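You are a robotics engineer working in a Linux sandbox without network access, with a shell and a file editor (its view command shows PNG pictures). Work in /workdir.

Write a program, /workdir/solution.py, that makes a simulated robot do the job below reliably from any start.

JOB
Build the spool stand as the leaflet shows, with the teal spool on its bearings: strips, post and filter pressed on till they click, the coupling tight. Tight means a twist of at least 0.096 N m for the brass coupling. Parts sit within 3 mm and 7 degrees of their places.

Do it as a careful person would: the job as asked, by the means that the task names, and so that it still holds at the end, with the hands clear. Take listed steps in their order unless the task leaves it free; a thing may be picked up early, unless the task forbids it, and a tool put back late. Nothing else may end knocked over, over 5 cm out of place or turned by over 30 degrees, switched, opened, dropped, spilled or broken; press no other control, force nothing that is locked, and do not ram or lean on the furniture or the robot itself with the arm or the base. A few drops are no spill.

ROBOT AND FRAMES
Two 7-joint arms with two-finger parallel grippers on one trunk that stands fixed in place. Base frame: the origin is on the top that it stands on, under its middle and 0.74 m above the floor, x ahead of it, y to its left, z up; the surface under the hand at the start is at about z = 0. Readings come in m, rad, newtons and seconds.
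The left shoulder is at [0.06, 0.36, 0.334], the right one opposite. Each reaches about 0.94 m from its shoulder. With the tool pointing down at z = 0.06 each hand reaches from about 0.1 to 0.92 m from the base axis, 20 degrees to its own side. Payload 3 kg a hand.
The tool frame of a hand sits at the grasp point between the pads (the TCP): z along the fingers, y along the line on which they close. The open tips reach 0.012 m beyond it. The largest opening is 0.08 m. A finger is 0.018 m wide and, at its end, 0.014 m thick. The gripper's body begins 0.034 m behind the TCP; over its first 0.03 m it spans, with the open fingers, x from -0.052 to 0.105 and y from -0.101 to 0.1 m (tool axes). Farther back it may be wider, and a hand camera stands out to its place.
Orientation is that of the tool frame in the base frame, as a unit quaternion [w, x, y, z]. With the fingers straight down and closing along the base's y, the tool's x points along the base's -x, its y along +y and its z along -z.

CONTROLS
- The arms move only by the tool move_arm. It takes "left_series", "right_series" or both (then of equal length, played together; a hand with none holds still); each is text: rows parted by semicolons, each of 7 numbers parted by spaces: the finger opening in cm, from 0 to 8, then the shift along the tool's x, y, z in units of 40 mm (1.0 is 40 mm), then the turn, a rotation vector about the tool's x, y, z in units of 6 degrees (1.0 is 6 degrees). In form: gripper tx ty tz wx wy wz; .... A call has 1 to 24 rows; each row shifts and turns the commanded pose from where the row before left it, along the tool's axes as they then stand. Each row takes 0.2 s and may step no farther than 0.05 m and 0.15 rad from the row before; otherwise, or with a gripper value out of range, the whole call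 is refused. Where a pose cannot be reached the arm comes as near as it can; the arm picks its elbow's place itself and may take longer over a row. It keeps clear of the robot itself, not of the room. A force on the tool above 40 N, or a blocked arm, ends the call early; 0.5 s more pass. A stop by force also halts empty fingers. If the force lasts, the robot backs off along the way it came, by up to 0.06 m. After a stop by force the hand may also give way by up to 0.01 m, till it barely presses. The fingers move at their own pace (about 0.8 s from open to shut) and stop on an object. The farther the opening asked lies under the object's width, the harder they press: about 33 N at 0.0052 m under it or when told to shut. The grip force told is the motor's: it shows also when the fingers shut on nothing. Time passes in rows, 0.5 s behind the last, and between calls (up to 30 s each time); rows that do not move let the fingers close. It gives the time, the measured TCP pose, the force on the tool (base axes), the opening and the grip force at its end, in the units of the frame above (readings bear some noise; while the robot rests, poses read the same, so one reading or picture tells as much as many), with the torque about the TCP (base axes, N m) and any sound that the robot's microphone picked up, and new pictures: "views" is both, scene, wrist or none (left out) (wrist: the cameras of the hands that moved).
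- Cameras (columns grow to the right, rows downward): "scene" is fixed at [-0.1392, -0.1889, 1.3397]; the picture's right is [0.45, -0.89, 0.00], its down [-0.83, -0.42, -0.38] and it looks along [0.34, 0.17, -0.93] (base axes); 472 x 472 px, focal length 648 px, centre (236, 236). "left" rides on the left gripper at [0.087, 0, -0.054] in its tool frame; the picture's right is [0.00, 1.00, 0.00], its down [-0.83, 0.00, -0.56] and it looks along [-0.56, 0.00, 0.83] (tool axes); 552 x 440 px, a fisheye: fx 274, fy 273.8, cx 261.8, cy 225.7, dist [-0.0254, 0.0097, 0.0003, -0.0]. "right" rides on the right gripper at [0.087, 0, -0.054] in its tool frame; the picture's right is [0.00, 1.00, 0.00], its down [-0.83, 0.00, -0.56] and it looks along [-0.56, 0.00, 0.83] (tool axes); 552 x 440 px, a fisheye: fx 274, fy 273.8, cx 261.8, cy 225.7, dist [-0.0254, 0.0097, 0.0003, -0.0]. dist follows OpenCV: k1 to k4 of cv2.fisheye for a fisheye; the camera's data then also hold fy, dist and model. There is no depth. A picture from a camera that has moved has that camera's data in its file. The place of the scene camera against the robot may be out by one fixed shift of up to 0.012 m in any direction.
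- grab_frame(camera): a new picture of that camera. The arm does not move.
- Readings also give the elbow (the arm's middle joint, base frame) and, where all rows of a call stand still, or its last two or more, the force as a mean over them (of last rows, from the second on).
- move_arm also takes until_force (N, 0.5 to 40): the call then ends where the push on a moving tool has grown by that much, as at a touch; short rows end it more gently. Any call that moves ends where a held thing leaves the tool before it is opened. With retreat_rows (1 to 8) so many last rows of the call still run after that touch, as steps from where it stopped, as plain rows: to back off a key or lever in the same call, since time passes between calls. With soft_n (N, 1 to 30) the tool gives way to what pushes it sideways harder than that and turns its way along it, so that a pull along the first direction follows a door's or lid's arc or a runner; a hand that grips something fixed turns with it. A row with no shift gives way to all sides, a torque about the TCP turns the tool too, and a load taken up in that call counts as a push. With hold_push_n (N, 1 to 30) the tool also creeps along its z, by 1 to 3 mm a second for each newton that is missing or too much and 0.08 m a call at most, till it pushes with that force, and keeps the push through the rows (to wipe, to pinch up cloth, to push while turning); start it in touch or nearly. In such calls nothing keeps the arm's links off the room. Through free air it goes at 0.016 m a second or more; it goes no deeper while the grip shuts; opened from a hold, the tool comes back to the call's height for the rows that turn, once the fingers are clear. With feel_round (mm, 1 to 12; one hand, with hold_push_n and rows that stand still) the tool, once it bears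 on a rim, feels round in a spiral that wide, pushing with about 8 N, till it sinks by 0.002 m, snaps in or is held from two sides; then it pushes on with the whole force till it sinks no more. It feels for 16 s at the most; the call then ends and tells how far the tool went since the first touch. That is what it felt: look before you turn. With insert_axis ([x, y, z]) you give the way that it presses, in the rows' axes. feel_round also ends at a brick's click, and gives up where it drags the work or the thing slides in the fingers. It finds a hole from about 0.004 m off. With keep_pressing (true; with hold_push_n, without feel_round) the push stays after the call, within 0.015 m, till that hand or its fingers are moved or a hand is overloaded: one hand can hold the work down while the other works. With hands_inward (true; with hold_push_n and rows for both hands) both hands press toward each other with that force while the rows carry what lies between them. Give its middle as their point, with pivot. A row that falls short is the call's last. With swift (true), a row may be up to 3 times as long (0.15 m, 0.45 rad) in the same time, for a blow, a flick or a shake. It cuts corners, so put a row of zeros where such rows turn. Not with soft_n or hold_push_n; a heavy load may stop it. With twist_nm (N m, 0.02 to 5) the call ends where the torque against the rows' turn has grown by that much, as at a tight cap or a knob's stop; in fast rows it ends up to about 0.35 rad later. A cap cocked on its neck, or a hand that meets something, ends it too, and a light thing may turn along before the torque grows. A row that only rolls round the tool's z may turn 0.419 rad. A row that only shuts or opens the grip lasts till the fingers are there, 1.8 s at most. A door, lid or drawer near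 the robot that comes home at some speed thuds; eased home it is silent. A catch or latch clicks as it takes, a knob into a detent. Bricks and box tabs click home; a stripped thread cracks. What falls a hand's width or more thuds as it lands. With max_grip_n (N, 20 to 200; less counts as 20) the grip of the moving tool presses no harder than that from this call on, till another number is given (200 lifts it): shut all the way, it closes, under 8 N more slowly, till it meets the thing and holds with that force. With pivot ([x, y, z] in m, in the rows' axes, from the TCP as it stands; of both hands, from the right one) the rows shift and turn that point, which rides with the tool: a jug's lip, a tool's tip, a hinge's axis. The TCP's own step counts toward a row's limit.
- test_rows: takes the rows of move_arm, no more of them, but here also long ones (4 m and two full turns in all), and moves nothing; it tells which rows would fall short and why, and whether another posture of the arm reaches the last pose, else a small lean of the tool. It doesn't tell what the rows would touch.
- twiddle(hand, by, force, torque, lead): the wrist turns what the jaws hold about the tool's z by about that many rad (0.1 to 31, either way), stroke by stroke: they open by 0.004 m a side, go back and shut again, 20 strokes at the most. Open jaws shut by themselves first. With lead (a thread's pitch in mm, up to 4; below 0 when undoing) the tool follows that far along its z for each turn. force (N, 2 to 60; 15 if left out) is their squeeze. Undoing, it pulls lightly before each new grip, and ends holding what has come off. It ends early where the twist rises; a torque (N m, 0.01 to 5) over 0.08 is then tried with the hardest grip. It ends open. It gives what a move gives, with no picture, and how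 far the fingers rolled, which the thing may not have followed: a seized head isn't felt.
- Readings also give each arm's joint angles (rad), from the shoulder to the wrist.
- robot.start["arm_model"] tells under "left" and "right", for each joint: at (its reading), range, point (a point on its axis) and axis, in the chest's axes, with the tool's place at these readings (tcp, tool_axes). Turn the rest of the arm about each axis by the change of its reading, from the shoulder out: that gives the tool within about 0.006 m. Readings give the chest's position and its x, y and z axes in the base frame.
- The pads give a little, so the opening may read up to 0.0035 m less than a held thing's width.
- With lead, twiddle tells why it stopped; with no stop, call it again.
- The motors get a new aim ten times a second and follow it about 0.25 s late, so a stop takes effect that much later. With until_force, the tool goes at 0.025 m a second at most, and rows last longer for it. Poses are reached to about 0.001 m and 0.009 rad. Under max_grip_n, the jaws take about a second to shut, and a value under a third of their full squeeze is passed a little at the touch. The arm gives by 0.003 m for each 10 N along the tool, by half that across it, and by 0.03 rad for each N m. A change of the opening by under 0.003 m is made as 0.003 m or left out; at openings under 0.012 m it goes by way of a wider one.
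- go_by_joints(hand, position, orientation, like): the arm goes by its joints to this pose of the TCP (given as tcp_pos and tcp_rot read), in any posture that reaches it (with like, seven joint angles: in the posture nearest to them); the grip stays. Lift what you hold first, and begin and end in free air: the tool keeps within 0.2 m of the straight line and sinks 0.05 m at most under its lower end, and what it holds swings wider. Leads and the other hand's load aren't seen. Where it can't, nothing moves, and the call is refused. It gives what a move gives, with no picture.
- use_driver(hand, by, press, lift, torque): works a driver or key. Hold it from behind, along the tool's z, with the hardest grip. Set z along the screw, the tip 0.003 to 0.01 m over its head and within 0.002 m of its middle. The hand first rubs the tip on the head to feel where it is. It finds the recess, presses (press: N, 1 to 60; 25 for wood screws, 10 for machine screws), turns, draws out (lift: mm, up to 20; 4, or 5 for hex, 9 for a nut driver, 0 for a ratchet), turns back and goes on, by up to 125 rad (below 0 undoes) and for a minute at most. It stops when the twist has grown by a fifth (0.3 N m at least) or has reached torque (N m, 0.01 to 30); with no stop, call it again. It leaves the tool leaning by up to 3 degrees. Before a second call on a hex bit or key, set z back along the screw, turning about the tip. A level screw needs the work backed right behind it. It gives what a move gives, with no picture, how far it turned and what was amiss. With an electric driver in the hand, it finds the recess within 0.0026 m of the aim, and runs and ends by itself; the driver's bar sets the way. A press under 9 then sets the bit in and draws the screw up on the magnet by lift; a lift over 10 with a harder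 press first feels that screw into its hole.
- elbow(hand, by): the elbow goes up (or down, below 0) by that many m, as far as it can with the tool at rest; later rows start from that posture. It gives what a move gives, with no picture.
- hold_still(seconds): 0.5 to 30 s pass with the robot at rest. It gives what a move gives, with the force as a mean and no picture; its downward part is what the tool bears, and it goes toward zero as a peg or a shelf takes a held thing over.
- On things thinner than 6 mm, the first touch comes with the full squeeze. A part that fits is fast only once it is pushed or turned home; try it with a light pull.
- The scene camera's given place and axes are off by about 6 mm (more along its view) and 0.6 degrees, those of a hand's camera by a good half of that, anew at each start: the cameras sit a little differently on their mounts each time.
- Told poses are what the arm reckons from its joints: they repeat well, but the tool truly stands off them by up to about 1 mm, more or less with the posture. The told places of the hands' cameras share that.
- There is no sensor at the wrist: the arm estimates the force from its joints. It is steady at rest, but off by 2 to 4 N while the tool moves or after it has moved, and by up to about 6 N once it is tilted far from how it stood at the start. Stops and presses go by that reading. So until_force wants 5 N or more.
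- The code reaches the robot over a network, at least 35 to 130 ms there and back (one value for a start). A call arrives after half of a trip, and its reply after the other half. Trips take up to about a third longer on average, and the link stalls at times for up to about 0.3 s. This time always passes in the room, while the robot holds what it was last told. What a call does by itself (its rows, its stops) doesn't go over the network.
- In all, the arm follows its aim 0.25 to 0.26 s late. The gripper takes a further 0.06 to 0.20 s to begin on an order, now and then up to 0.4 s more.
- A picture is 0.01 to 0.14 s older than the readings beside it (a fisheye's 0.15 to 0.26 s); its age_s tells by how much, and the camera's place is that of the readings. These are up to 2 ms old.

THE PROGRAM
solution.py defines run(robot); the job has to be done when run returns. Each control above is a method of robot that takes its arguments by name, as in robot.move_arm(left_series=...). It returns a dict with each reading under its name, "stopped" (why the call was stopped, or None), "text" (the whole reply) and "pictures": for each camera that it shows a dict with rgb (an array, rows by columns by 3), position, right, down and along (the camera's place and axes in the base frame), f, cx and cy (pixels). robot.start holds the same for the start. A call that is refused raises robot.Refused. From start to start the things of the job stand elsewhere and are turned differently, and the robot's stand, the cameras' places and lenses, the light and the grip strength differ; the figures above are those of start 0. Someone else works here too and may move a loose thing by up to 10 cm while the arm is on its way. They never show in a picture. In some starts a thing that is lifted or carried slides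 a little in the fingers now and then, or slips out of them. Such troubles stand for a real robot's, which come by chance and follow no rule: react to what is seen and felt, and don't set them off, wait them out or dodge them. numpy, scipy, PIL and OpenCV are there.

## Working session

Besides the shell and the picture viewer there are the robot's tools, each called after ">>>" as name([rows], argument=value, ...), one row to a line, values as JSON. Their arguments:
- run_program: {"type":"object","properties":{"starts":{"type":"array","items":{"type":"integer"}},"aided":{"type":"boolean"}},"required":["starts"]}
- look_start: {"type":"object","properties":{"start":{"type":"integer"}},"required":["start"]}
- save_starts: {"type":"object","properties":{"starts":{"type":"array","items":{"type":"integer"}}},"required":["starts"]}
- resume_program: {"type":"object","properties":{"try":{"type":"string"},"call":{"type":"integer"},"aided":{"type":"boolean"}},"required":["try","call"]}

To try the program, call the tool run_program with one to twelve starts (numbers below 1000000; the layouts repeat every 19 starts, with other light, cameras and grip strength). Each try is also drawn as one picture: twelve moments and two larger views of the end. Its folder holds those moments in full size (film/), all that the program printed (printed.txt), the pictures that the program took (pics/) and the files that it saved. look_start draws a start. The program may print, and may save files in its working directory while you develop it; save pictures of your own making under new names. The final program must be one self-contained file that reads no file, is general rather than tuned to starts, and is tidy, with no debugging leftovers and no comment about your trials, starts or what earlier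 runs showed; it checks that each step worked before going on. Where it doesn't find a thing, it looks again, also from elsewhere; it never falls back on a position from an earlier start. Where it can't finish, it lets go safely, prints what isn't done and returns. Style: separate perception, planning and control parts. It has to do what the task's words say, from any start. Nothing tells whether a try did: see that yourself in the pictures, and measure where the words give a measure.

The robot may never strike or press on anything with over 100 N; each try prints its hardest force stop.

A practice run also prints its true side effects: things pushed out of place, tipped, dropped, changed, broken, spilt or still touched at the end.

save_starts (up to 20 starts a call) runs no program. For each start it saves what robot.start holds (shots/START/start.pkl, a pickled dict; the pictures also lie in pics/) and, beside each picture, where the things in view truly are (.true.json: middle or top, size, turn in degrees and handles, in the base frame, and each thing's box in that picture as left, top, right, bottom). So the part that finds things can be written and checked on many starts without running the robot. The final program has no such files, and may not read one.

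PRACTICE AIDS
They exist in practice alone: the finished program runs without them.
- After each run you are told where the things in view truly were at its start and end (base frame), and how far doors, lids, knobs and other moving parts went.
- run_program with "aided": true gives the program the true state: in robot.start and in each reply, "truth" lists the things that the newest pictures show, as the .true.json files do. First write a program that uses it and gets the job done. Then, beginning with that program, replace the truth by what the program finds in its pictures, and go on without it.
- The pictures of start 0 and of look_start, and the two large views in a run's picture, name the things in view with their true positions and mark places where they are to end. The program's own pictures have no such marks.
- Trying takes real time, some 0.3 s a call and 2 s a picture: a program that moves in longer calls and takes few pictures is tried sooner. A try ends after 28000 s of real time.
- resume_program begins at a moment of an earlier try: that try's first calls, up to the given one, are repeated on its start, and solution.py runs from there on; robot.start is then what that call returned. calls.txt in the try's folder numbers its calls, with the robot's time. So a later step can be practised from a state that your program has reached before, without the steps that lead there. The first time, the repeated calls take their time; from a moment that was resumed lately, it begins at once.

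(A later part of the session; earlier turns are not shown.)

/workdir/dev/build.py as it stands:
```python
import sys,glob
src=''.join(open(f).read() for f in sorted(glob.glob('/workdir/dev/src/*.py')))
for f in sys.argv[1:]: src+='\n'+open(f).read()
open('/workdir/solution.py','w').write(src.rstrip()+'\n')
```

```bash
cd /workdir && export OMP_NUM_THREADS=1 OPENBLAS_NUM_THREADS=1 && python3 dev/build.py && python3 dev/unused.py; cp solution.py dev/final_v4.py; wc -l solution.py; grep -n -i -E "harness|debug|truth|start [0-9]|trial|TODO|open\(" solution.py | head -20; python3 -c "import ast;ast.parse(open('solution.py').read());print('ok')"
```

```text
once []
attr never read set()
undefined {'ConvexHull', 'copy', 'np', 'Rotation', 'cv2', 're', 'itertools', 'ndimage', 'functools', 'contextlib', 'refusal', 'trouble'}
long [] 164871
3210 solution.py
632:                trial = fit([view.steadied(0.7, 0.1) for view in views], group, others, (3, 2))
633:                score = agreement(trial, body, max(12, count * bool(along)))
710:        trials = []
714:            trials.append((agreement(edges, body) + covered(view, body, points), body))
715:        trials = [body for score, body in sorted(trials, key=lambda trial: -trial[0]) if score > 1.15]
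716:        other_way_round = [body for body in trials if apart(body.pose(), trials[0].pose())[1] > 2.6]
717:        yield from ((body, view, points) for body in trials[:1] + other_way_round[:1])
1033:    trial = cell.with_parts([part for part in cell.parts if part not in mistaken] + [Part(kind, UPRIGHT)])
1034:    trial.seat(trial.parts[-1], seat)
1035:    if (seek_on_seat(trial, views, trial.parts[-1])[0] or 0) > 0.6:
1036:        cell.parts, cell.fitted = trial.parts, trial.fitted
ok
```

```bash
cd /workdir && diff dev/final_v3.py solution.py
```

```text
916a917,924
>     def has_gap(self):
>         """Whether both frames are in the base, so that a small part can be caught between them."""
>         return all(("frame", side) in self.fitted for side in (1, -1))
> 
>     def in_gap(self, part):
>         x, y, _ = apply(inverse(self.base.pose()), part.middle()) / MM
>         return self.has_gap() and abs(x) < SLOT_X and abs(y - SLOT_Y) < PIN_X + 5
> 
1904a1913
> GAP_PLACES = (-6, -44)                  # where along the base, in mm, the open fingers go down to cover the gap between the frames
2066a2076,2091
> def plan_fishing(cell, kinematics, kind, along):
>     """How to reach between the frames, with the fingers open along the gap, and on to a free place: (pick, goal), or None."""
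>     def plans(place):
>         for side, camera in itertools.product(SIDES, (X, -X)):
>             grasp = Grasp((0, along, BASE_TOP + 2), -Z, camera, 72)
>             start = cell.base.pose() @ grasp.pose
>             goal = shift(*(place - start)[:2, 3], -BASE_TOP * MM) @ start
>             line = plan_line(Clearance(kinematics[side], grasp.opening, things), [up @ start, start, up @ start, up @ goal, goal])
>             if line:
>                 yield Pick(side, grasp, UPRIGHT, line), goal
> 
>     things, up = cell.obstacles(), shift(z=PICK_HEIGHT)
>     places = itertools.islice(free_places(cell, Part(kind, UPRIGHT), UPRIGHT), 0, 480, 8)
>     return first_of(min(plans(place), key=lambda plan: plan[0].cost, default=None) for place in places)
> 
> 
2423a2449,2453
> def lookers(crew, place):
>     """The hands in the order in which they are sent to look at a place: an empty one first, and else the nearer."""
>     return sorted(SIDES, key=lambda side: (bool(crew.cell.held_by(side)), -place[1] * crew.kinematics[side].shoulder[1]))
> 
> 
2429c2459
<     for side in sorted(SIDES, key=lambda side: (bool(cell.held_by(side)), -place[1] * crew.kinematics[side].shoulder[1])):
---
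>     for side in lookers(crew, place):
2448a2479,2505
> def flank_views(crew, frame):
>     """Views of a frame's outer face, by one hand after the other."""
>     def penalty(tool):
>         return -12 * unit((tool @ LENS)[:3, 3] - target) @ outward
> 
>     cell, target, outward = crew.cell, apply(frame.pose(), (0, 0, RIB_TOP * MM)), frame.pose()[:3, 2]
>     for side in lookers(crew, target + 0.15 * outward):
>         if crew.go_and_look(side, target, (0.15, 0.19, 0.24), (45, 55, 65), penalty):
>             views = crew.sight([side], [cell.base.doubt(*LYING), *cell.landmarks()], side)
>             yield [view.steadied(0.7, 0.1) for view in views]
> 
> 
> def check_bearings(crew, frame):
>     """Looks whether the bearings of a frame without its strip are still on their pins."""
>     cell, gone = crew.cell, []
>     bearings = [part for part in cell.parts if part.carrier is frame]
>     for views in itertools.accumulate(flank_views(crew, frame)):
>         scores = [seek_on_seat(cell, views, bearing)[0] for bearing in bearings]
>         gone = [bearing for bearing, score in zip(bearings, scores) if score is not None and score < 0.4]
>         if not gone and None not in scores:
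>             break
>     for bearing in gone:
>         cell.lose(bearing, bearing.middle())
>     if gone:
>         raise Trouble("a bearing has come off its pin")
> 
> 
2563a2621,2655
> def feel_in_gap(crew, pick):
>     """Shuts the fingers between the frames; tells whether they have come out with something."""
>     cell, arm = crew.cell, crew.arms[pick.side]
>     arm.set_grip(pick.grasp.opening)
>     crew.travel(pick.side, pick.line)
>     crew.sight([pick.side], [cell.base.doubt(*LYING), *cell.landmarks()], pick.side)
>     goal = cell.base.pose() @ pick.grasp.pose
>     arm.way_out = [shift(z=PICK_HEIGHT) @ goal]
>     arm.creep(shift(z=0.042) @ goal, (0, 0, -0.008))
>     with contextlib.suppress(Trouble):
>         arm.reach(goal, step=0.003, until_force=6)
>         arm.set_grip(0)
>         arm.reach(*arm.way_out, step=0.004)
>         return True
>     arm.set_grip(arm.opening + 12 * MM)
>     arm.leave()
>     return False
> 
> 
> def fish(crew, kind):
>     """Feels for a small part between the frames, where it is too dark to see well, and sets it on the open table."""
>     cell = crew.cell
>     for along in GAP_PLACES if kind.shape.radius < SMALL and cell.has_gap() else ():
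>         pick, goal = plan_fishing(cell, crew.kinematics, kind, along) or (None, None)
>         if pick and feel_in_gap(crew, pick):
>             arm, cell.hints = crew.arms[pick.side], [goal[:3, 3] * (1, 1, 0)]
>             arm.way_out = [shift(z=PICK_HEIGHT) @ goal]
>             arm.reach(*arm.way_out, shift(z=0.02) @ goal)
>             arm.line(goal, step=0.003, until_force=6)
>             arm.set_grip(arm.opening + 12 * MM)
>             arm.leave()
>             return review(crew)
>     raise Trouble(f"no {kind.name} is to be found")
> 
> 
2566a2659,2661
>     if part.shape.radius < SMALL and cell.in_gap(part):
>         cell.lose(part, start)
>         return fish(crew, part.kind)
2685c2780
<         raise Trouble(f"no {seat.name} is to be found")
---
>         return fish(crew, KINDS[seat.name])
3040a3136,3138
>         for side in (-1, 1):
>             if seat.name == "strip" and ("strip", side) not in cell.fitted:
>                 check_bearings(crew, cell.fitted["frame", side])
```

```bash
cd /workdir && grep -n -w -E "trial|trials" dev/src/*.py; grep -n -w -E "guess|guesses|rated|draft" dev/src/*.py | head -20
```

```text
dev/src/20_fit.py:273:                trial = fit([view.steadied(0.7, 0.1) for view in views], group, others, (3, 2))
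dev/src/20_fit.py:274:                score = agreement(trial, body, max(12, count * bool(along)))
dev/src/25_find.py:70:        trials = []
dev/src/25_find.py:74:            trials.append((agreement(edges, body) + covered(view, body, points), body))
dev/src/25_find.py:75:        trials = [body for score, body in sorted(trials, key=lambda trial: -trial[0]) if score > 1.15]
dev/src/25_find.py:76:        other_way_round = [body for body in trials if apart(body.pose(), trials[0].pose())[1] > 2.6]
dev/src/25_find.py:77:        yield from ((body, view, points) for body in trials[:1] + other_way_round[:1])
dev/src/30_cell.py:234:    trial = cell.with_parts([part for part in cell.parts if part not in mistaken] + [Part(kind, UPRIGHT)])
dev/src/30_cell.py:235:    trial.seat(trial.parts[-1], seat)
dev/src/30_cell.py:236:    if (seek_on_seat(trial, views, trial.parts[-1])[0] or 0) > 0.6:
dev/src/30_cell.py:237:        cell.parts, cell.fitted = trial.parts, trial.fitted
dev/src/20_fit.py:29:    """The poses in the base frame of guesses that each ride on the one before."""
dev/src/20_fit.py:30:    return list(itertools.accumulate((guess.pose for guess in chain), np.matmul))
dev/src/20_fit.py:209:        """For each guess on which the points' places in the picture hang, how they follow it along their normals."""
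dev/src/20_fit.py:214:            for guess, pose in zip(chain, chained(chain)):
dev/src/20_fit.py:215:                axes = pose[:3, :3] @ guess.pose[:3, :3].T
dev/src/20_fit.py:216:                yield guess, sign * np.hstack([gradient @ axes, np.cross(points - apply(pose, guess.pivot), gradient) @ axes])
dev/src/20_fit.py:225:        guesses = list({id(g): g for e in edges for g in e.body.chain(e.view.tools) + e.view.chain}.values())
dev/src/20_fit.py:226:        columns = {id(guess): slice(6 * k, 6 * k + 6) for k, guess in enumerate(guesses)}
dev/src/20_fit.py:228:            spread = np.concatenate([guess.spread for guess in guesses])
dev/src/20_fit.py:229:            normal, pull = np.eye(len(spread)), -np.concatenate([guess.offset() for guess in guesses]) / spread
dev/src/20_fit.py:232:                for guess, slopes in e.slopes():
dev/src/20_fit.py:233:                    jacobian[:, columns[id(guess)]] += slopes * guess.spread
dev/src/20_fit.py:240:            for guess in guesses:
dev/src/20_fit.py:241:                guess.change(change[columns[id(guess)]])
dev/src/25_find.py:47:    """First guesses of how a part lies whose patch has these points."""
```

```bash
cd /workdir && sed -n 262,282p dev/src/20_fit.py; echo ------; sed -n 60,80p dev/src/25_find.py; echo ------; sed -n 225,242p dev/src/30_cell.py
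```

```text
    A long body that lies about is also sought along its length, where its sides alone would go on matching.
    """
    edges = fit(views, bodies, others)
    for body, spread in spreads.items():
        best, place, group = agreement(edges, body), body.place, [one for one in bodies if one.belongs_to(body)]
        start, size, count = place.prior, np.ptp(body.shape.corners, axis=0), points_seen(edges, body)
        long = not body.carrier and size.max() > 1.8 * np.median(size)
        for along in (0, 0.03, -0.03, 0.06, -0.06)[:5 if long else 1]:
            if best < 0.72:
                body.place = Guess(start @ shift(*along * (size == size.max())), spread)
                fit([view.steadied() for view in views], group, others, (36, 24, 16, 10, 6, 3))
                trial = fit([view.steadied(0.7, 0.1) for view in views], group, others, (3, 2))
                score = agreement(trial, body, max(12, count * bool(along)))
                if score > best + (0.15 if along else 0.05):
                    best, place = score, body.place
                body.place = place
                edges = fit(views, bodies, others)
    return edges


------

def candidates(kind, views, rest, known):
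    """Bodies that lie so and match a patch in one view, each with that view and the patch's points."""
    seen = [(view, points) for view in map(View.steadied, views) for points in blobs(view, kind, rest, known)]
    tried = []
    for view, points in sorted(seen, key=lambda one: np.linalg.norm(one[1].mean(0) - one[0].camera[:3, 3])):
        if sum(np.linalg.norm(points.mean(0) - middle) < 0.6 * kind.shape.radius for middle in tried) >= 2:
            continue
        tried.append(points.mean(0))
        span = kind.shape.radius / np.linalg.norm(points.mean(0) - view.camera[:3, 3]) * view.focal[0]
        trials = []
        for pose in poses_on_blob(view, kind, rest, points):
            body = Body(kind.shape, pose, (10, 10, 0.5, 0.1, 0.1, 20))
            edges = fit([view], [body], known, np.clip(span * np.array([0.3, 0.2, 0.1, 0.03]), 2, 16))
            trials.append((agreement(edges, body) + covered(view, body, points), body))
        trials = [body for score, body in sorted(trials, key=lambda trial: -trial[0]) if score > 1.15]
        other_way_round = [body for body in trials if apart(body.pose(), trials[0].pose())[1] > 2.6]
        yield from ((body, view, points) for body in trials[:1] + other_way_round[:1])


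def find(kind, views, known=(), rests=None, leaning=False):
------
    return max(found, key=lambda one: one[0], default=(None, np.zeros(6)))


def find_on_seat(cell, seat, views):
    """Enters a part that is missing, or was taken to lie just there, if the views show it on its seat; tells whether they do."""
    kind = KINDS[seat.name]
    mistaken = [part for part in cell.lying(kind.name) if np.linalg.norm(part.middle() - apply(seat.at(), kind.shape.middle)) < 0.012]
    if not mistaken and kind not in cell.missing():
        return False
    trial = cell.with_parts([part for part in cell.parts if part not in mistaken] + [Part(kind, UPRIGHT)])
    trial.seat(trial.parts[-1], seat)
    if (seek_on_seat(trial, views, trial.parts[-1])[0] or 0) > 0.6:
        cell.parts, cell.fitted = trial.parts, trial.fitted
    return seat.step in cell.fitted


def follow_base(cell, views):
    """Corrects the base's place; tells whether the views bear it out."""
```

```bash
cd /workdir && sed -i -E '273,274s/\btrial\b/refitted/g' dev/src/20_fit.py && sed -i -E '234,237s/\btrial\b/supposed/g' dev/src/30_cell.py && sed -i -E '70,74s/\btrials\b/rated/g; 75s/.*/        matches = [body for score, body in sorted(rated, key=lambda one: -one[0]) if score > 1.15]/; 76,77s/\btrials\b/matches/g' dev/src/25_find.py && python3 dev/build.py && python3 dev/unused.py; diff dev/final_v4.py solution.py; cp solution.py dev/final_v4.py; rm -rf dev/src_ctx21; cp -r dev/src dev/src_ctx21
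```

```text
once []
attr never read set()
undefined {'np', 'contextlib', 'cv2', 'Rotation', 'copy', 'itertools', 'trouble', 're', 'ndimage', 'functools', 'ConvexHull', 'refusal'}
long [] 164895
632,633c632,633
<                 trial = fit([view.steadied(0.7, 0.1) for view in views], group, others, (3, 2))
<                 score = agreement(trial, body, max(12, count * bool(along)))
---
>                 refitted = fit([view.steadied(0.7, 0.1) for view in views], group, others, (3, 2))
>                 score = agreement(refitted, body, max(12, count * bool(along)))
710c710
<         trials = []
---
>         rated = []
714,717c714,717
<             trials.append((agreement(edges, body) + covered(view, body, points), body))
<         trials = [body for score, body in sorted(trials, key=lambda trial: -trial[0]) if score > 1.15]
<         other_way_round = [body for body in trials if apart(body.pose(), trials[0].pose())[1] > 2.6]
<         yield from ((body, view, points) for body in trials[:1] + other_way_round[:1])
---
>             rated.append((agreement(edges, body) + covered(view, body, points), body))
>         matches = [body for score, body in sorted(rated, key=lambda one: -one[0]) if score > 1.15]
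>         other_way_round = [body for body in matches if apart(body.pose(), matches[0].pose())[1] > 2.6]
>         yield from ((body, view, points) for body in matches[:1] + other_way_round[:1])
1033,1036c1033,1036
<     trial = cell.with_parts([part for part in cell.parts if part not in mistaken] + [Part(kind, UPRIGHT)])
<     trial.seat(trial.parts[-1], seat)
<     if (seek_on_seat(trial, views, trial.parts[-1])[0] or 0) > 0.6:
<         cell.parts, cell.fitted = trial.parts, trial.fitted
---
>     supposed = cell.with_parts([part for part in cell.parts if part not in mistaken] + [Part(kind, UPRIGHT)])
>     supposed.seat(supposed.parts[-1], seat)
>     if (seek_on_seat(supposed, views, supposed.parts[-1])[0] or 0) > 0.6:
>         cell.parts, cell.fitted = supposed.parts, supposed.fitted
```

>>> run_program(starts=[200,201,202,203,204,205,206,207,208,218])

```text
start 200: the program ran to its end; ended at 1572 s after 1172 calls; force stops 0; side effects: none; picture: runs/096_start200/film.png
truly, at the start (base frame, m): white stand base middle [0.199, 0.019, 0.007], turned -14.0 degrees; blue side frame middle [0.294, 0.232, 0.012], turned 4.0 degrees; blue side frame middle [0.364, -0.017, 0.012], turned 79.0 degrees; ball bearing middle [0.277, -0.155, 0.015], turned -101.0 degrees; ball bearing middle [0.318, -0.163, 0.015], turned -101.0 degrees; ball bearing middle [0.359, -0.171, 0.015], turned -101.0 degrees; ball bearing middle [0.4, -0.179, 0.015], turned -101.0 degrees; teal filament spool middle [0.404, -0.281, 0.084], turned 10.0 degrees; yellow cover strip middle [0.403, 0.19, 0.005], turned -96.0 degrees; yellow cover strip middle [0.469, 0.182, 0.005], turned -77.0 degrees; blue guide post middle [0.461, 0.035, 0.01], turned 46.0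 degrees; brass coupling middle [0.44, 0.288, 0.009], turned -11.0 degrees; pink dust filter middle [0.265, 0.309, 0.011], turned -99.0 degrees; grey spool chock middle [0.404, -0.281, 0.011], turned -80.0 degrees; leaflet middle [0.612, 0.022, 0.133], turned -90.0 degrees; blue radio module middle [0.425, -0.395, 0.007], turned -90.0 degrees
truly, at the end (base frame, m): white stand base middle [0.302, 0.082, 0.007], turned -14.0 degrees; blue side frame middle [0.271, 0.063, 0.027], turned -104.0 degrees; blue side frame middle [0.321, 0.051, 0.027], turned 76.0 degrees; ball bearing middle [0.334, 0.094, 0.037], turned -103.0 degrees; ball bearing middle [0.257, 0.02, 0.037], turned -106.0 degrees; teal filament spool middle [0.296, 0.057, 0.116], turned 77.0 degrees; yellow cover strip middle [0.332, 0.048, 0.037], turned -104.0 degrees; yellow cover strip middle [0.26, 0.065, 0.037], turned -104.0 degrees; blue guide post middle [0.32, 0.156, 0.042], turned 166.0 degrees; pink dust filter middle [0.32, 0.156, 0.101], turned -164.0 degrees; grey bearing holder middle [0.338, -0.167, 0.008], turned -101.0 degrees; leaflet middle [0.612, 0.022, 0.133], turned -90.0 degrees; grey spool chock middle [0.404, -0.281, 0.011], turned -80.0 degrees; green motor driver middle [0.365, -0.395, 0.011], turned -90.0 degrees; blue radio module middle [0.425, -0.395, 0.007], turned -90.0 degrees; purple motor driver middle [0.315, -0.395, 0.011], turned -90.0 degrees
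Trouble: the right hand is shut and empty.
Trouble: the left hand is shut and empty.
The stand is built.

start 201: the program ran to its end; ended at 1509 s after 1133 calls; force stops 0; side effects: none; picture: runs/096_start201/film.png
truly, at the start (base frame, m): white stand base middle [0.302, -0.02, 0.007], turned 2.0 degrees; blue side frame middle [0.234, 0.206, 0.012], turned 104.0 degrees; blue side frame middle [0.373, 0.305, 0.012], turned -161.0 degrees; ball bearing middle [0.245, -0.172, 0.015], turned -81.0 degrees; ball bearing middle [0.286, -0.166, 0.015], turned -81.0 degrees; ball bearing middle [0.328, -0.159, 0.015], turned -81.0 degrees; ball bearing middle [0.369, -0.153, 0.015], turned -81.0 degrees; teal filament spool middle [0.34, -0.264, 0.084], turned 2.0 degrees; yellow cover strip middle [0.403, 0.123, 0.005], turned -89.0 degrees; yellow cover strip middle [0.48, 0.188, 0.005], turned -103.0 degrees; blue guide post middle [0.316, 0.16, 0.01], turned -9.0 degrees; brass coupling middle [0.478, 0.098, 0.009], turned 177.0 degrees; pink dust filter middle [0.483, 0.349, 0.011], turned 75.0 degrees; leaflet middle [0.626, 0.007, 0.133], turned -88.0 degrees; blue radio module middle [0.425, -0.395, 0.007], turned -90.0 degrees; grey spool chock middle [0.34, -0.264, 0.011], turned -88.0 degrees
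truly, at the end (base frame, m): white stand base middle [0.32, 0.024, 0.007], turned 2.0 degrees; blue side frame middle [0.346, -0.001, 0.027], turned 92.0 degrees; blue side frame middle [0.295, -0.003, 0.027], turned -88.0 degrees; ball bearing middle [0.35, -0.046, 0.037], turned 94.0 degrees; ball bearing middle [0.294, -0.048, 0.037], turned -87.0 degrees; ball bearing middle [0.347, 0.044, 0.037], turned 92.0 degrees; teal filament spool middle [0.32, -0.002, 0.116], turned 92.0 degrees; yellow cover strip middle [0.357, 0.0, 0.037], turned -88.0 degrees; yellow cover strip middle [0.284, -0.004, 0.037], turned 92.0 degrees; blue guide post middle [0.317, 0.1, 0.042], turned -177.0 degrees; brass coupling middle [0.317, 0.1, 0.083], turned 152.0 degrees; pink dust filter middle [0.317, 0.1, 0.101], turned -59.0 degrees; leaflet middle [0.626, 0.007, 0.133], turned -88.0 degrees; grey spool chock middle [0.34, -0.264, 0.011], turned -87.0 degrees; grey bearing holder middle [0.307, -0.163, 0.008], turned -81.0 degrees; blue radio module middle [0.425, -0.395, 0.007], turned -90.0 degrees
Trouble: the filter lies the other way round.
The stand is built.

start 202: the program ran to its end; ended at 1628 s after 1168 calls; force stops 0; side effects: none; picture: runs/096_start202/film.png
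truly, at the start (base frame, m): white stand base middle [0.309, -0.011, 0.007], turned -92.0 degrees; blue side frame middle [0.077, 0.129, 0.012], turned -173.0 degrees; blue side frame middle [0.322, 0.292, 0.012], turned 99.0 degrees; ball bearing middle [0.226, -0.153, 0.015], turned -90.0 degrees; ball bearing middle [0.268, -0.153, 0.015], turned -90.0 degrees; ball bearing middle [0.31, -0.153, 0.015], turned -90.0 degrees; ball bearing middle [0.352, -0.152, 0.015], turned -90.0 degrees; teal filament spool middle [0.402, -0.247, 0.084], turned 6.0 degrees; yellow cover strip middle [0.413, 0.16, 0.005], turned -102.0 degrees; yellow cover strip middle [0.471, 0.154, 0.005], turned -88.0 degrees; blue guide post middle [0.404, 0.306, 0.01], turned 16.0 degrees; brass coupling middle [0.36, 0.388, 0.009], turned -175.0 degrees; pink dust filter middle [0.207, 0.117, 0.011], turned -59.0 degrees; grey spool chock middle [0.402, -0.247, 0.011], turned -84.0 degrees; leaflet middle [0.623, -0.049, 0.133], turned -93.0 degrees; blue radio module middle [0.425, -0.395, 0.007], turned -90.0 degrees
truly, at the end (base frame, m): white stand base middle [0.363, -0.026, 0.007], turned -93.0 degrees; blue side frame middle [0.339, 0.001, 0.027], turned 177.0 degrees; blue side frame middle [0.336, -0.05, 0.027], turned -3.0 degrees; ball bearing middle [0.294, 0.006, 0.037], turned 177.0 degrees; ball bearing middle [0.384, 0.002, 0.037], turned -4.0 degrees; teal filament spool middle [0.337, -0.025, 0.116], turned -3.0 degrees; yellow cover strip middle [0.335, -0.061, 0.037], turned -3.0 degrees; yellow cover strip middle [0.339, 0.012, 0.037], turned -3.0 degrees; blue guide post middle [0.439, -0.029, 0.042], turned -93.0 degrees; brass coupling middle [0.439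, -0.029, 0.083], turned 118.0 degrees; pink dust filter middle [0.439, -0.029, 0.101], turned -62.0 degrees; leaflet middle [0.623, -0.049, 0.133], turned -93.0 degrees; grey bearing holder middle [0.289, -0.153, 0.008], turned -90.0 degrees
Trouble: the pictures of the base do not agree.
The stand is built.

start 203: the program ran to its end; ended at 1825 s after 1284 calls; force stops 0; side effects: none; picture: runs/096_start203/film.png
truly, at the start (base frame, m): white stand base middle [0.192, -0.054, 0.007], turned -102.0 degrees; blue side frame middle [0.177, 0.103, 0.012], turned 30.0 degrees; blue side frame middle [0.206, 0.339, 0.012], turned -126.0 degrees; ball bearing middle [0.15, -0.196, 0.015], turned -87.0 degrees; ball bearing middle [0.192, -0.195, 0.015], turned -87.0 degrees; ball bearing middle [0.234, -0.193, 0.015], turned -87.0 degrees; ball bearing middle [0.276, -0.191, 0.015], turned -87.0 degrees; teal filament spool middle [0.301, -0.297, 0.084], turned -22.0 degrees; yellow cover strip middle [0.355, 0.164, 0.005], turned -123.0 degrees; yellow cover strip middle [0.43, 0.134, 0.005], turned -91.0 degrees; blue guide post middle [0.413, -0.072, 0.01], turned 27.0 degrees; brass coupling middle [0.549, 0.231, 0.009], turned 77.0 degrees; pink dust filter middle [0.467, 0.255, 0.011], turned 48.0 degrees; blue radio module middle [0.375, -0.395, 0.007], turned -90.0 degrees; leaflet middle [0.568, -0.013, 0.133], turned -90.0 degrees; green motor driver middle [0.365, -0.45, 0.011], turned -90.0 degrees
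truly, at the end (base frame, m): white stand base middle [0.302, 0.022, 0.007], turned -57.0 degrees; blue side frame middle [0.294, -0.013, 0.027], turned 33.0 degrees; blue side frame middle [0.266, 0.028, 0.027], turned -147.0 degrees; ball bearing middle [0.227, 0.006, 0.037], turned 32.0 degrees; ball bearing middle [0.303, 0.055, 0.037], turned -146.0 degrees; teal filament spool middle [0.281, 0.006, 0.116], turned 33.0 degrees; yellow cover strip middle [0.3, -0.023, 0.037], turned -147.0 degrees; yellow cover strip middle [0.26, 0.038, 0.037], turned 33.0 degrees; blue guide post middle [0.366, 0.064, 0.042], turned 123.0 degrees; brass coupling middle [0.366, 0.064, 0.083], turned 153.0 degrees; pink dust filter middle [0.366, 0.064, 0.101], turned -111.0 degrees; leaflet middle [0.568, -0.013, 0.133], turned -90.0 degrees; leaflet middle [0.584, -0.62, 0.133], turned -90.0 degrees
Trouble: the filter lies the other way round.
The stand is built.

start 204: the program ran to its end; ended at 1683 s after 1263 calls; force stops 0; side effects: none; picture: runs/096_start204/film.png
truly, at the start (base frame, m): white stand base middle [0.368, -0.011, 0.007], turned 100.0 degrees; blue side frame middle [0.192, -0.069, 0.012], turned -64.0 degrees; blue side frame middle [0.229, 0.292, 0.012], turned -174.0 degrees; ball bearing middle [0.247, -0.189, 0.015], turned -87.0 degrees; ball bearing middle [0.289, -0.187, 0.015], turned -87.0 degrees; ball bearing middle [0.331, -0.185, 0.015], turned -87.0 degrees; ball bearing middle [0.373, -0.183, 0.015], turned -87.0 degrees; teal filament spool middle [0.319, -0.277, 0.084], turned 4.0 degrees; yellow cover strip middle [0.337, 0.14, 0.005], turned -68.0 degrees; yellow cover strip middle [0.414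, 0.142, 0.005], turned -90.0 degrees; blue guide post middle [0.388, 0.297, 0.01], turned -167.0 degrees; brass coupling middle [0.457, 0.312, 0.009], turned 132.0 degrees; pink dust filter middle [0.204, 0.129, 0.011], turned 121.0 degrees; leaflet middle [0.622, -0.037, 0.133], turned -90.0 degrees; grey spool chock middle [0.319, -0.277, 0.011], turned -86.0 degrees; blue radio module middle [0.425, -0.395, 0.007], turned -90.0 degrees
truly, at the end (base frame, m): white stand base middle [0.332, 0.02, 0.007], turned 85.0 degrees; blue side frame middle [0.36, 0.043, 0.027], turned 175.0 degrees; blue side frame middle [0.356, -0.008, 0.027], turned -5.0 degrees; teal filament spool middle [0.358, 0.017, 0.116], turned 175.0 degrees; yellow cover strip middle [0.355, -0.019, 0.037], turned 175.0 degrees; blue guide post middle [0.257, 0.026, 0.042], turned 85.0 degrees; brass coupling middle [0.257, 0.026, 0.083], turned -65.0 degrees; pink dust filter middle [0.257, 0.026, 0.101], turned 85.0 degrees; leaflet middle [0.622, -0.037, 0.133], turned -90.0 degrees
Trouble: there is no way to the bearing's place.
Trouble: the filter lies the other way round.
The stand is built.

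start 205: the program ran to its end; ended at 1535 s after 1108 calls; force stops 0; side effects: none; picture: runs/096_start205/film.png
truly, at the start (base frame, m): white stand base middle [0.246, 0.004, 0.007], turned 96.0 degrees; blue side frame middle [0.435, -0.091, 0.012], turned -44.0 degrees; blue side frame middle [0.308, 0.157, 0.012], turned -87.0 degrees; ball bearing middle [0.189, -0.129, 0.015], turned -73.0 degrees; ball bearing middle [0.229, -0.117, 0.015], turned -73.0 degrees; ball bearing middle [0.27, -0.105, 0.015], turned -73.0 degrees; ball bearing middle [0.31, -0.093, 0.015], turned -73.0 degrees; teal filament spool middle [0.333, -0.261, 0.084], turned -10.0 degrees; yellow cover strip middle [0.381, 0.131, 0.005], turned -88.0 degrees; yellow cover strip middle [0.467, 0.1, 0.005], turned -76.0 degrees; blue guide post middle [0.238, 0.302, 0.01], turned -96.0 degrees; brass coupling middle [0.461, 0.241, 0.009], turned 46.0 degrees; pink dust filter middle [0.23, 0.144, 0.011], turned 8.0 degrees; leaflet middle [0.62, -0.055, 0.133], turned -91.0 degrees; grey spool chock middle [0.333, -0.261, 0.011], turned -100.0 degrees; blue radio module middle [0.425, -0.395, 0.007], turned -90.0 degrees
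truly, at the end (base frame, m): white stand base middle [0.248, 0.003, 0.007], turned 97.0 degrees; blue side frame middle [0.271, 0.031, 0.027], turned -173.0 degrees; blue side frame middle [0.277, -0.019, 0.027], turned 7.0 degrees; ball bearing middle [0.232, -0.028, 0.037], turned 8.0 degrees; ball bearing middle [0.316, 0.039, 0.037], turned -174.0 degrees; ball bearing middle [0.226, 0.029, 0.037], turned 2.0 degrees; teal filament spool middle [0.274, 0.004, 0.116], turned -174.0 degrees; yellow cover strip middle [0.27, 0.042, 0.037], turned 7.0 degrees; yellow cover strip middle [0.278, -0.031, 0.037], turned -173.0 degrees; blue guide post middle [0.173, -0.006, 0.042], turned -84.0 degrees; pink dust filter middle [0.173, -0.006, 0.101], turned -33.0 degrees; leaflet middle [0.62, -0.055, 0.133], turned -91.0 degrees
The stand is built.

start 206: the program ran to its end; ended at 1662 s after 1173 calls; force stops 0; side effects: none; picture: runs/096_start206/film.png
truly, at the start (base frame, m): white stand base middle [0.352, -0.026, 0.007], turned 84.0 degrees; blue side frame middle [0.378, 0.378, 0.012], turned -152.0 degrees; blue side frame middle [0.188, 0.149, 0.012], turned -72.0 degrees; ball bearing middle [0.337, -0.188, 0.015], turned -60.0 degrees; ball bearing middle [0.374, -0.168, 0.015], turned -60.0 degrees; ball bearing middle [0.41, -0.147, 0.015], turned -60.0 degrees; ball bearing middle [0.447, -0.126, 0.015], turned -60.0 degrees; teal filament spool middle [0.338, -0.278, 0.084], turned -9.0 degrees; yellow cover strip middle [0.428, 0.141, 0.005], turned -102.0 degrees; yellow cover strip middle [0.483, 0.15, 0.005], turned -90.0 degrees; blue guide post middle [0.297, 0.158, 0.01], turned -113.0 degrees; brass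 coupling middle [0.462, 0.294, 0.009], turned 77.0 degrees; pink dust filter middle [0.511, 0.327, 0.011], turned -37.0 degrees; leaflet middle [0.615, -0.025, 0.133], turned -92.0 degrees; grey bearing holder middle [0.392, -0.157, 0.008], turned -60.0 degrees; grey spool chock middle [0.338, -0.278, 0.011], turned -99.0 degrees
truly, at the end (base frame, m): white stand base middle [0.349, -0.025, 0.007], turned 85.0 degrees; blue side frame middle [0.373, -0.052, 0.027], turned -5.0 degrees; blue side frame middle [0.377, -0.002, 0.027], turned 175.0 degrees; teal filament spool middle [0.375, -0.028, 0.116], turned 175.0 degrees; yellow cover strip middle [0.378, 0.009, 0.037], turned -5.0 degrees; yellow cover strip middle [0.372, -0.064, 0.037], turned -5.0 degrees; blue guide post middle [0.273, -0.018, 0.042], turned 85.0 degrees; pink dust filter middle [0.273, -0.018, 0.101], turned -35.0 degrees; leaflet middle [0.615, -0.025, 0.133], turned -92.0 degrees; grey spool chock middle [0.337, -0.278, 0.011], turned -99.0 degrees; blue radio module middle [0.425, -0.395, 0.007], turned -90.0 degrees; green motor driver middle [0.365, -0.395, 0.011], turned -90.0 degrees; grey bearing holder middle [0.392, -0.157, 0.008], turned -60.0 degrees; purple motor driver middle [0.315, -0.395, 0.011], turned -90.0 degrees; green motor driver middle [0.415, -0.45, 0.011], turned -90.0 degrees; purple motor driver middle [0.365, -0.45, 0.011], turned -90.0 degrees
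Trouble: the frame is not where it should be.
Trouble: the left hand is shut and empty.
The stand is built.

start 207: the program ran to its end; ended at 1180 s after 758 calls; force stops 0; side effects: none; picture: runs/096_start207/film.png
truly, at the start (base frame, m): white stand base middle [0.336, 0.353, 0.007], turned 102.0 degrees; blue side frame middle [0.217, 0.5, 0.012], turned 6.0 degrees; blue side frame middle [0.352, 0.504, 0.012], turned -86.0 degrees; ball bearing middle [0.227, 0.216, 0.015], turned -92.0 degrees; ball bearing middle [0.269, 0.214, 0.015], turned -92.0 degrees; ball bearing middle [0.311, 0.213, 0.015], turned -92.0 degrees; ball bearing middle [0.353, 0.212, 0.015], turned -92.0 degrees; teal filament spool middle [0.386, 0.11, 0.084], turned -15.0 degrees; yellow cover strip middle [0.421, 0.514, 0.005], turned -93.0 degrees; yellow cover strip middle [0.477, 0.521, 0.005], turned -85.0 degrees; blue guide post middle [0.529, 0.686, 0.01], turned -166.0 degrees; brass coupling middle [0.176, 0.301, 0.009], turned -136.0 degrees; pink dust filter middle [0.17, 0.702, 0.011], turned -75.0 degrees; leaflet middle [0.625, 0.409, 0.133], turned -89.0 degrees; blue radio module middle [0.425, 0.005, 0.007], turned -90.0 degrees; grey spool chock middle [0.386, 0.11, 0.011], turned -105.0 degrees
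truly, at the end (base frame, m): white stand base middle [0.308, 0.291, 0.007], turned 109.0 degrees; blue side frame middle [0.341, 0.277, 0.027], turned 19.0 degrees; blue side frame middle [0.324, 0.323, 0.027], turned -161.0 degrees; ball bearing middle [0.228, 0.215, 0.015], turned -92.0 degrees; ball bearing middle [0.269, 0.213, 0.015], turned -92.0 degrees; ball bearing middle [0.311, 0.212, 0.015], turned -92.0 degrees; ball bearing middle [0.353, 0.211, 0.015], turned -92.0 degrees; teal filament spool middle [0.386, 0.11, 0.084], turned -15.0 degrees; yellow cover strip middle [0.421, 0.514, 0.005], turned -93.0 degrees; yellow cover strip middle [0.477, 0.521, 0.005], turned -85.0 degrees; blue guide post middle [0.529, 0.686, 0.01], turned -166.0 degrees; brass coupling middle [0.228, 0.123, 0.009], turned 178.0 degrees; pink dust filter middle [0.17, 0.702, 0.011], turned -75.0 degrees; leaflet middle [0.625, 0.409, 0.133], turned -89.0 degrees; leaflet middle [0.634, -0.22, 0.133], turned -90.0 degrees
Trouble: the pictures of the base do not agree.
Trouble: the left arm ended 11 mm short: stopped in row 1 (left hand): the arm was blocked (arm near the robot's body); the commanded pose is now the measured one.
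Trouble: the frame is not where it should be.
Trouble: the frame is not where it should be.
Trouble: the frame is not where it should be.
Trouble: there is no way to the bearing's place.
Trouble: there is no way to the bearing's place.
Trouble: there is no way to the bearing's place.
Trouble: there is no way to the bearing's place.
Trouble: there is no way to the bearing's place.
Trouble: there is no way to the bearing's place.
Trouble: there is no way to the bearing's place.
Trouble: there is no way to the bearing's place.
Trouble: there is no way to the bearing's place.
Trouble: there is no way to the bearing's place.
Giving up: there have been too many troubles. Not done: bearing, bearing, bearing, bearing, strip, strip, post, coupling, filter, spool

start 208: the program ran to its end; ended at 1786 s after 1359 calls; force stops 0; side effects: none; picture: runs/096_start208/film.png
truly, at the start (base frame, m): white stand base middle [0.37, -0.053, 0.007], turned -92.0 degrees; blue side frame middle [0.182, 0.064, 0.012], turned 106.0 degrees; blue side frame middle [0.359, 0.179, 0.012], turned 83.0 degrees; ball bearing middle [0.368, -0.167, 0.015], turned -85.0 degrees; ball bearing middle [0.41, -0.163, 0.015], turned -85.0 degrees; ball bearing middle [0.452, -0.159, 0.015], turned -85.0 degrees; ball bearing middle [0.494, -0.156, 0.015], turned -85.0 degrees; teal filament spool middle [0.432, -0.3, 0.084], turned 12.0 degrees; yellow cover strip middle [0.436, 0.198, 0.005], turned -91.0 degrees; yellow cover strip middle [0.484, 0.119, 0.005], turned -87.0 degrees; blue guide post middle [0.351, 0.3, 0.01], turned -11.0 degrees; brass coupling middle [0.491, 0.304, 0.009], turned 77.0 degrees; pink dust filter middle [0.327, 0.053, 0.011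], turned -67.0 degrees; leaflet middle [0.628, 0.017, 0.133], turned -89.0 degrees; grey spool chock middle [0.432, -0.3, 0.011], turned -78.0 degrees; grey bearing holder middle [0.431, -0.161, 0.008], turned -85.0 degrees
truly, at the end (base frame, m): white stand base middle [0.371, -0.056, 0.007], turned -96.0 degrees; blue side frame middle [0.347, -0.028, 0.027], turned 174.0 degrees; blue side frame middle [0.342, -0.079, 0.027], turned -6.0 degrees; ball bearing middle [0.297, -0.077, 0.037], turned -7.0 degrees; teal filament spool middle [0.345, -0.053, 0.116], turned -6.0 degrees; yellow cover strip middle [0.341, -0.09, 0.037], turned -6.0 degrees; yellow cover strip middle [0.349, -0.017, 0.037], turned -6.0 degrees; blue guide post middle [0.446, -0.065, 0.042], turned 84.0 degrees; brass coupling middle [0.446, -0.065, 0.083], turned 114.0 degrees; pink dust filter middle [0.446, -0.065, 0.101], turned 84.0 degrees; grey bearing holder middle [0.431, -0.161, 0.008], turned -85.0 degrees; leaflet middle [0.628, 0.017, 0.133], turned -89.0 degrees; grey spool chock middle [0.432, -0.3, 0.011], turned -78.0 degrees
Trouble: no hand gets a good hold on the bearing.
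The stand is built.

start 218: the program ran to its end; ended at 1768 s after 1291 calls; force stops 0; side effects: none; picture: runs/096_start218/film.png
truly, at the start (base frame, m): white stand base middle [0.181, 0.113, 0.007], turned -46.0 degrees; blue side frame middle [0.47, 0.411, 0.012], turned -97.0 degrees; blue side frame middle [0.388, 0.027, 0.012], turned 112.0 degrees; ball bearing middle [0.211, -0.115, 0.015], turned -91.0 degrees; ball bearing middle [0.253, -0.116, 0.015], turned -91.0 degrees; ball bearing middle [0.295, -0.117, 0.015], turned -91.0 degrees; ball bearing middle [0.337, -0.117, 0.015], turned -91.0 degrees; teal filament spool middle [0.346, -0.195, 0.084], turned 9.0 degrees; yellow cover strip middle [0.362, 0.18, 0.005], turned -109.0 degrees; yellow cover strip middle [0.437, 0.242, 0.005], turned -88.0 degrees; blue guide post middle [0.279, 0.317, 0.01], turned -92.0 degrees; brass coupling middle [0.173, 0.366, 0.009], turned 52.0 degrees; pink dust filter middle [0.294, 0.252, 0.011], turned -22.0 degrees; leaflet middle [0.573, 0.075, 0.133], turned -91.0 degrees; grey spool chock middle [0.346, -0.195, 0.011], turned -81.0 degrees; grey bearing holder middle [0.274, -0.116, 0.008], turned -91.0 degrees
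truly, at the end (base frame, m): white stand base middle [0.305, 0.119, 0.007], turned -62.0 degrees; blue side frame middle [0.294, 0.085, 0.027], turned 28.0 degrees; blue side frame middle [0.27, 0.13, 0.027], turned -152.0 degrees; ball bearing middle [0.335, 0.103, 0.037], turned -153.0 degrees; ball bearing middle [0.255, 0.061, 0.037], turned 28.0 degrees; ball bearing middle [0.229, 0.111, 0.037], turned -153.0 degrees; teal filament spool middle [0.282, 0.108, 0.116], turned 28.0 degrees; yellow cover strip middle [0.299, 0.075, 0.037], turned -152.0 degrees; yellow cover strip middle [0.265, 0.14, 0.037], turned -152.0 degrees; blue guide post middle [0.373, 0.155, 0.042], turned 118.0 degrees; brass coupling middle [0.373, 0.155, 0.083], turned 148.0 degrees; pink dust filter middle [0.373, 0.155, 0.101], turned 110.0 degrees; leaflet middle [0.573, 0.075, 0.133], turned -91.0 degrees; grey spool chock middle [0.346, -0.195, 0.011], turned -81.0 degrees; blue radio module middle [0.375, -0.345, 0.007], turned -90.0 degrees; grey bearing holder middle [0.274, -0.116, 0.008], turned -91.0 degrees
The stand is built.
```

```bash
cd /workdir; cat dev/measure.py; cat runs/096_start207/printed.txt; wc -l runs/096_start207/calls.txt; grep -n -i -E "stopped|blocked" runs/096_start207/calls.txt | head
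```

```text
import numpy as np,sys
# rows: start | base x y yaw | name x y z yaw ...
ideal={'f':((25,-26,27),),'b':((27.5,19.2,37),(27.5,-71.2,37)),'s':((37,-26,37),),'o':((0,-26,116),),'p':((0,76,42),),'c':((0,76,83),),'l':((0,76,101),)}
for line in open(sys.argv[1]):
    t=line.split('|'); bx,by,ba=map(float,t[1].split()); a=np.radians(ba); worst=(0,''); wa=0; seen=''
    for e in t[2:]:
        n,x,y,z,yaw=e.split(); d=np.array([float(x)-bx,float(y)-by]); u,v=d@[np.cos(a),np.sin(a)],d@[-np.sin(a),np.cos(a)]
        err=min(np.linalg.norm(np.array([abs(u),v,float(z)])-i) for i in ideal[n]); worst=max(worst,(round(err,1),n)); seen+=n
        if n in 'fsop': wa=max(wa,abs((float(yaw)-ba+45)%90-45))
    print(t[0],'worst',worst,'angle',wa,'in view',seen)
Trouble: the pictures of the base do not agree.
Trouble: the left arm ended 11 mm short: stopped in row 1 (left hand): the arm was blocked (arm near the robot's body); the commanded pose is now the measured one.
Trouble: the frame is not where it should be.
Trouble: the frame is not where it should be.
Trouble: the frame is not where it should be.
Trouble: there is no way to the bearing's place.
Trouble: there is no way to the bearing's place.
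Trouble: there is no way to the bearing's place.
Trouble: there is no way to the bearing's place.
Trouble: there is no way to the bearing's place.
Trouble: there is no way to the bearing's place.
Trouble: there is no way to the bearing's place.
Trouble: there is no way to the bearing's place.
Trouble: there is no way to the bearing's place.
Trouble: there is no way to the bearing's place.
Giving up: there have been too many troubles. Not done: bearing, bearing, bearing, bearing, strip, strip, post, coupling, filter, spool
751 runs/096_start207/calls.txt
```

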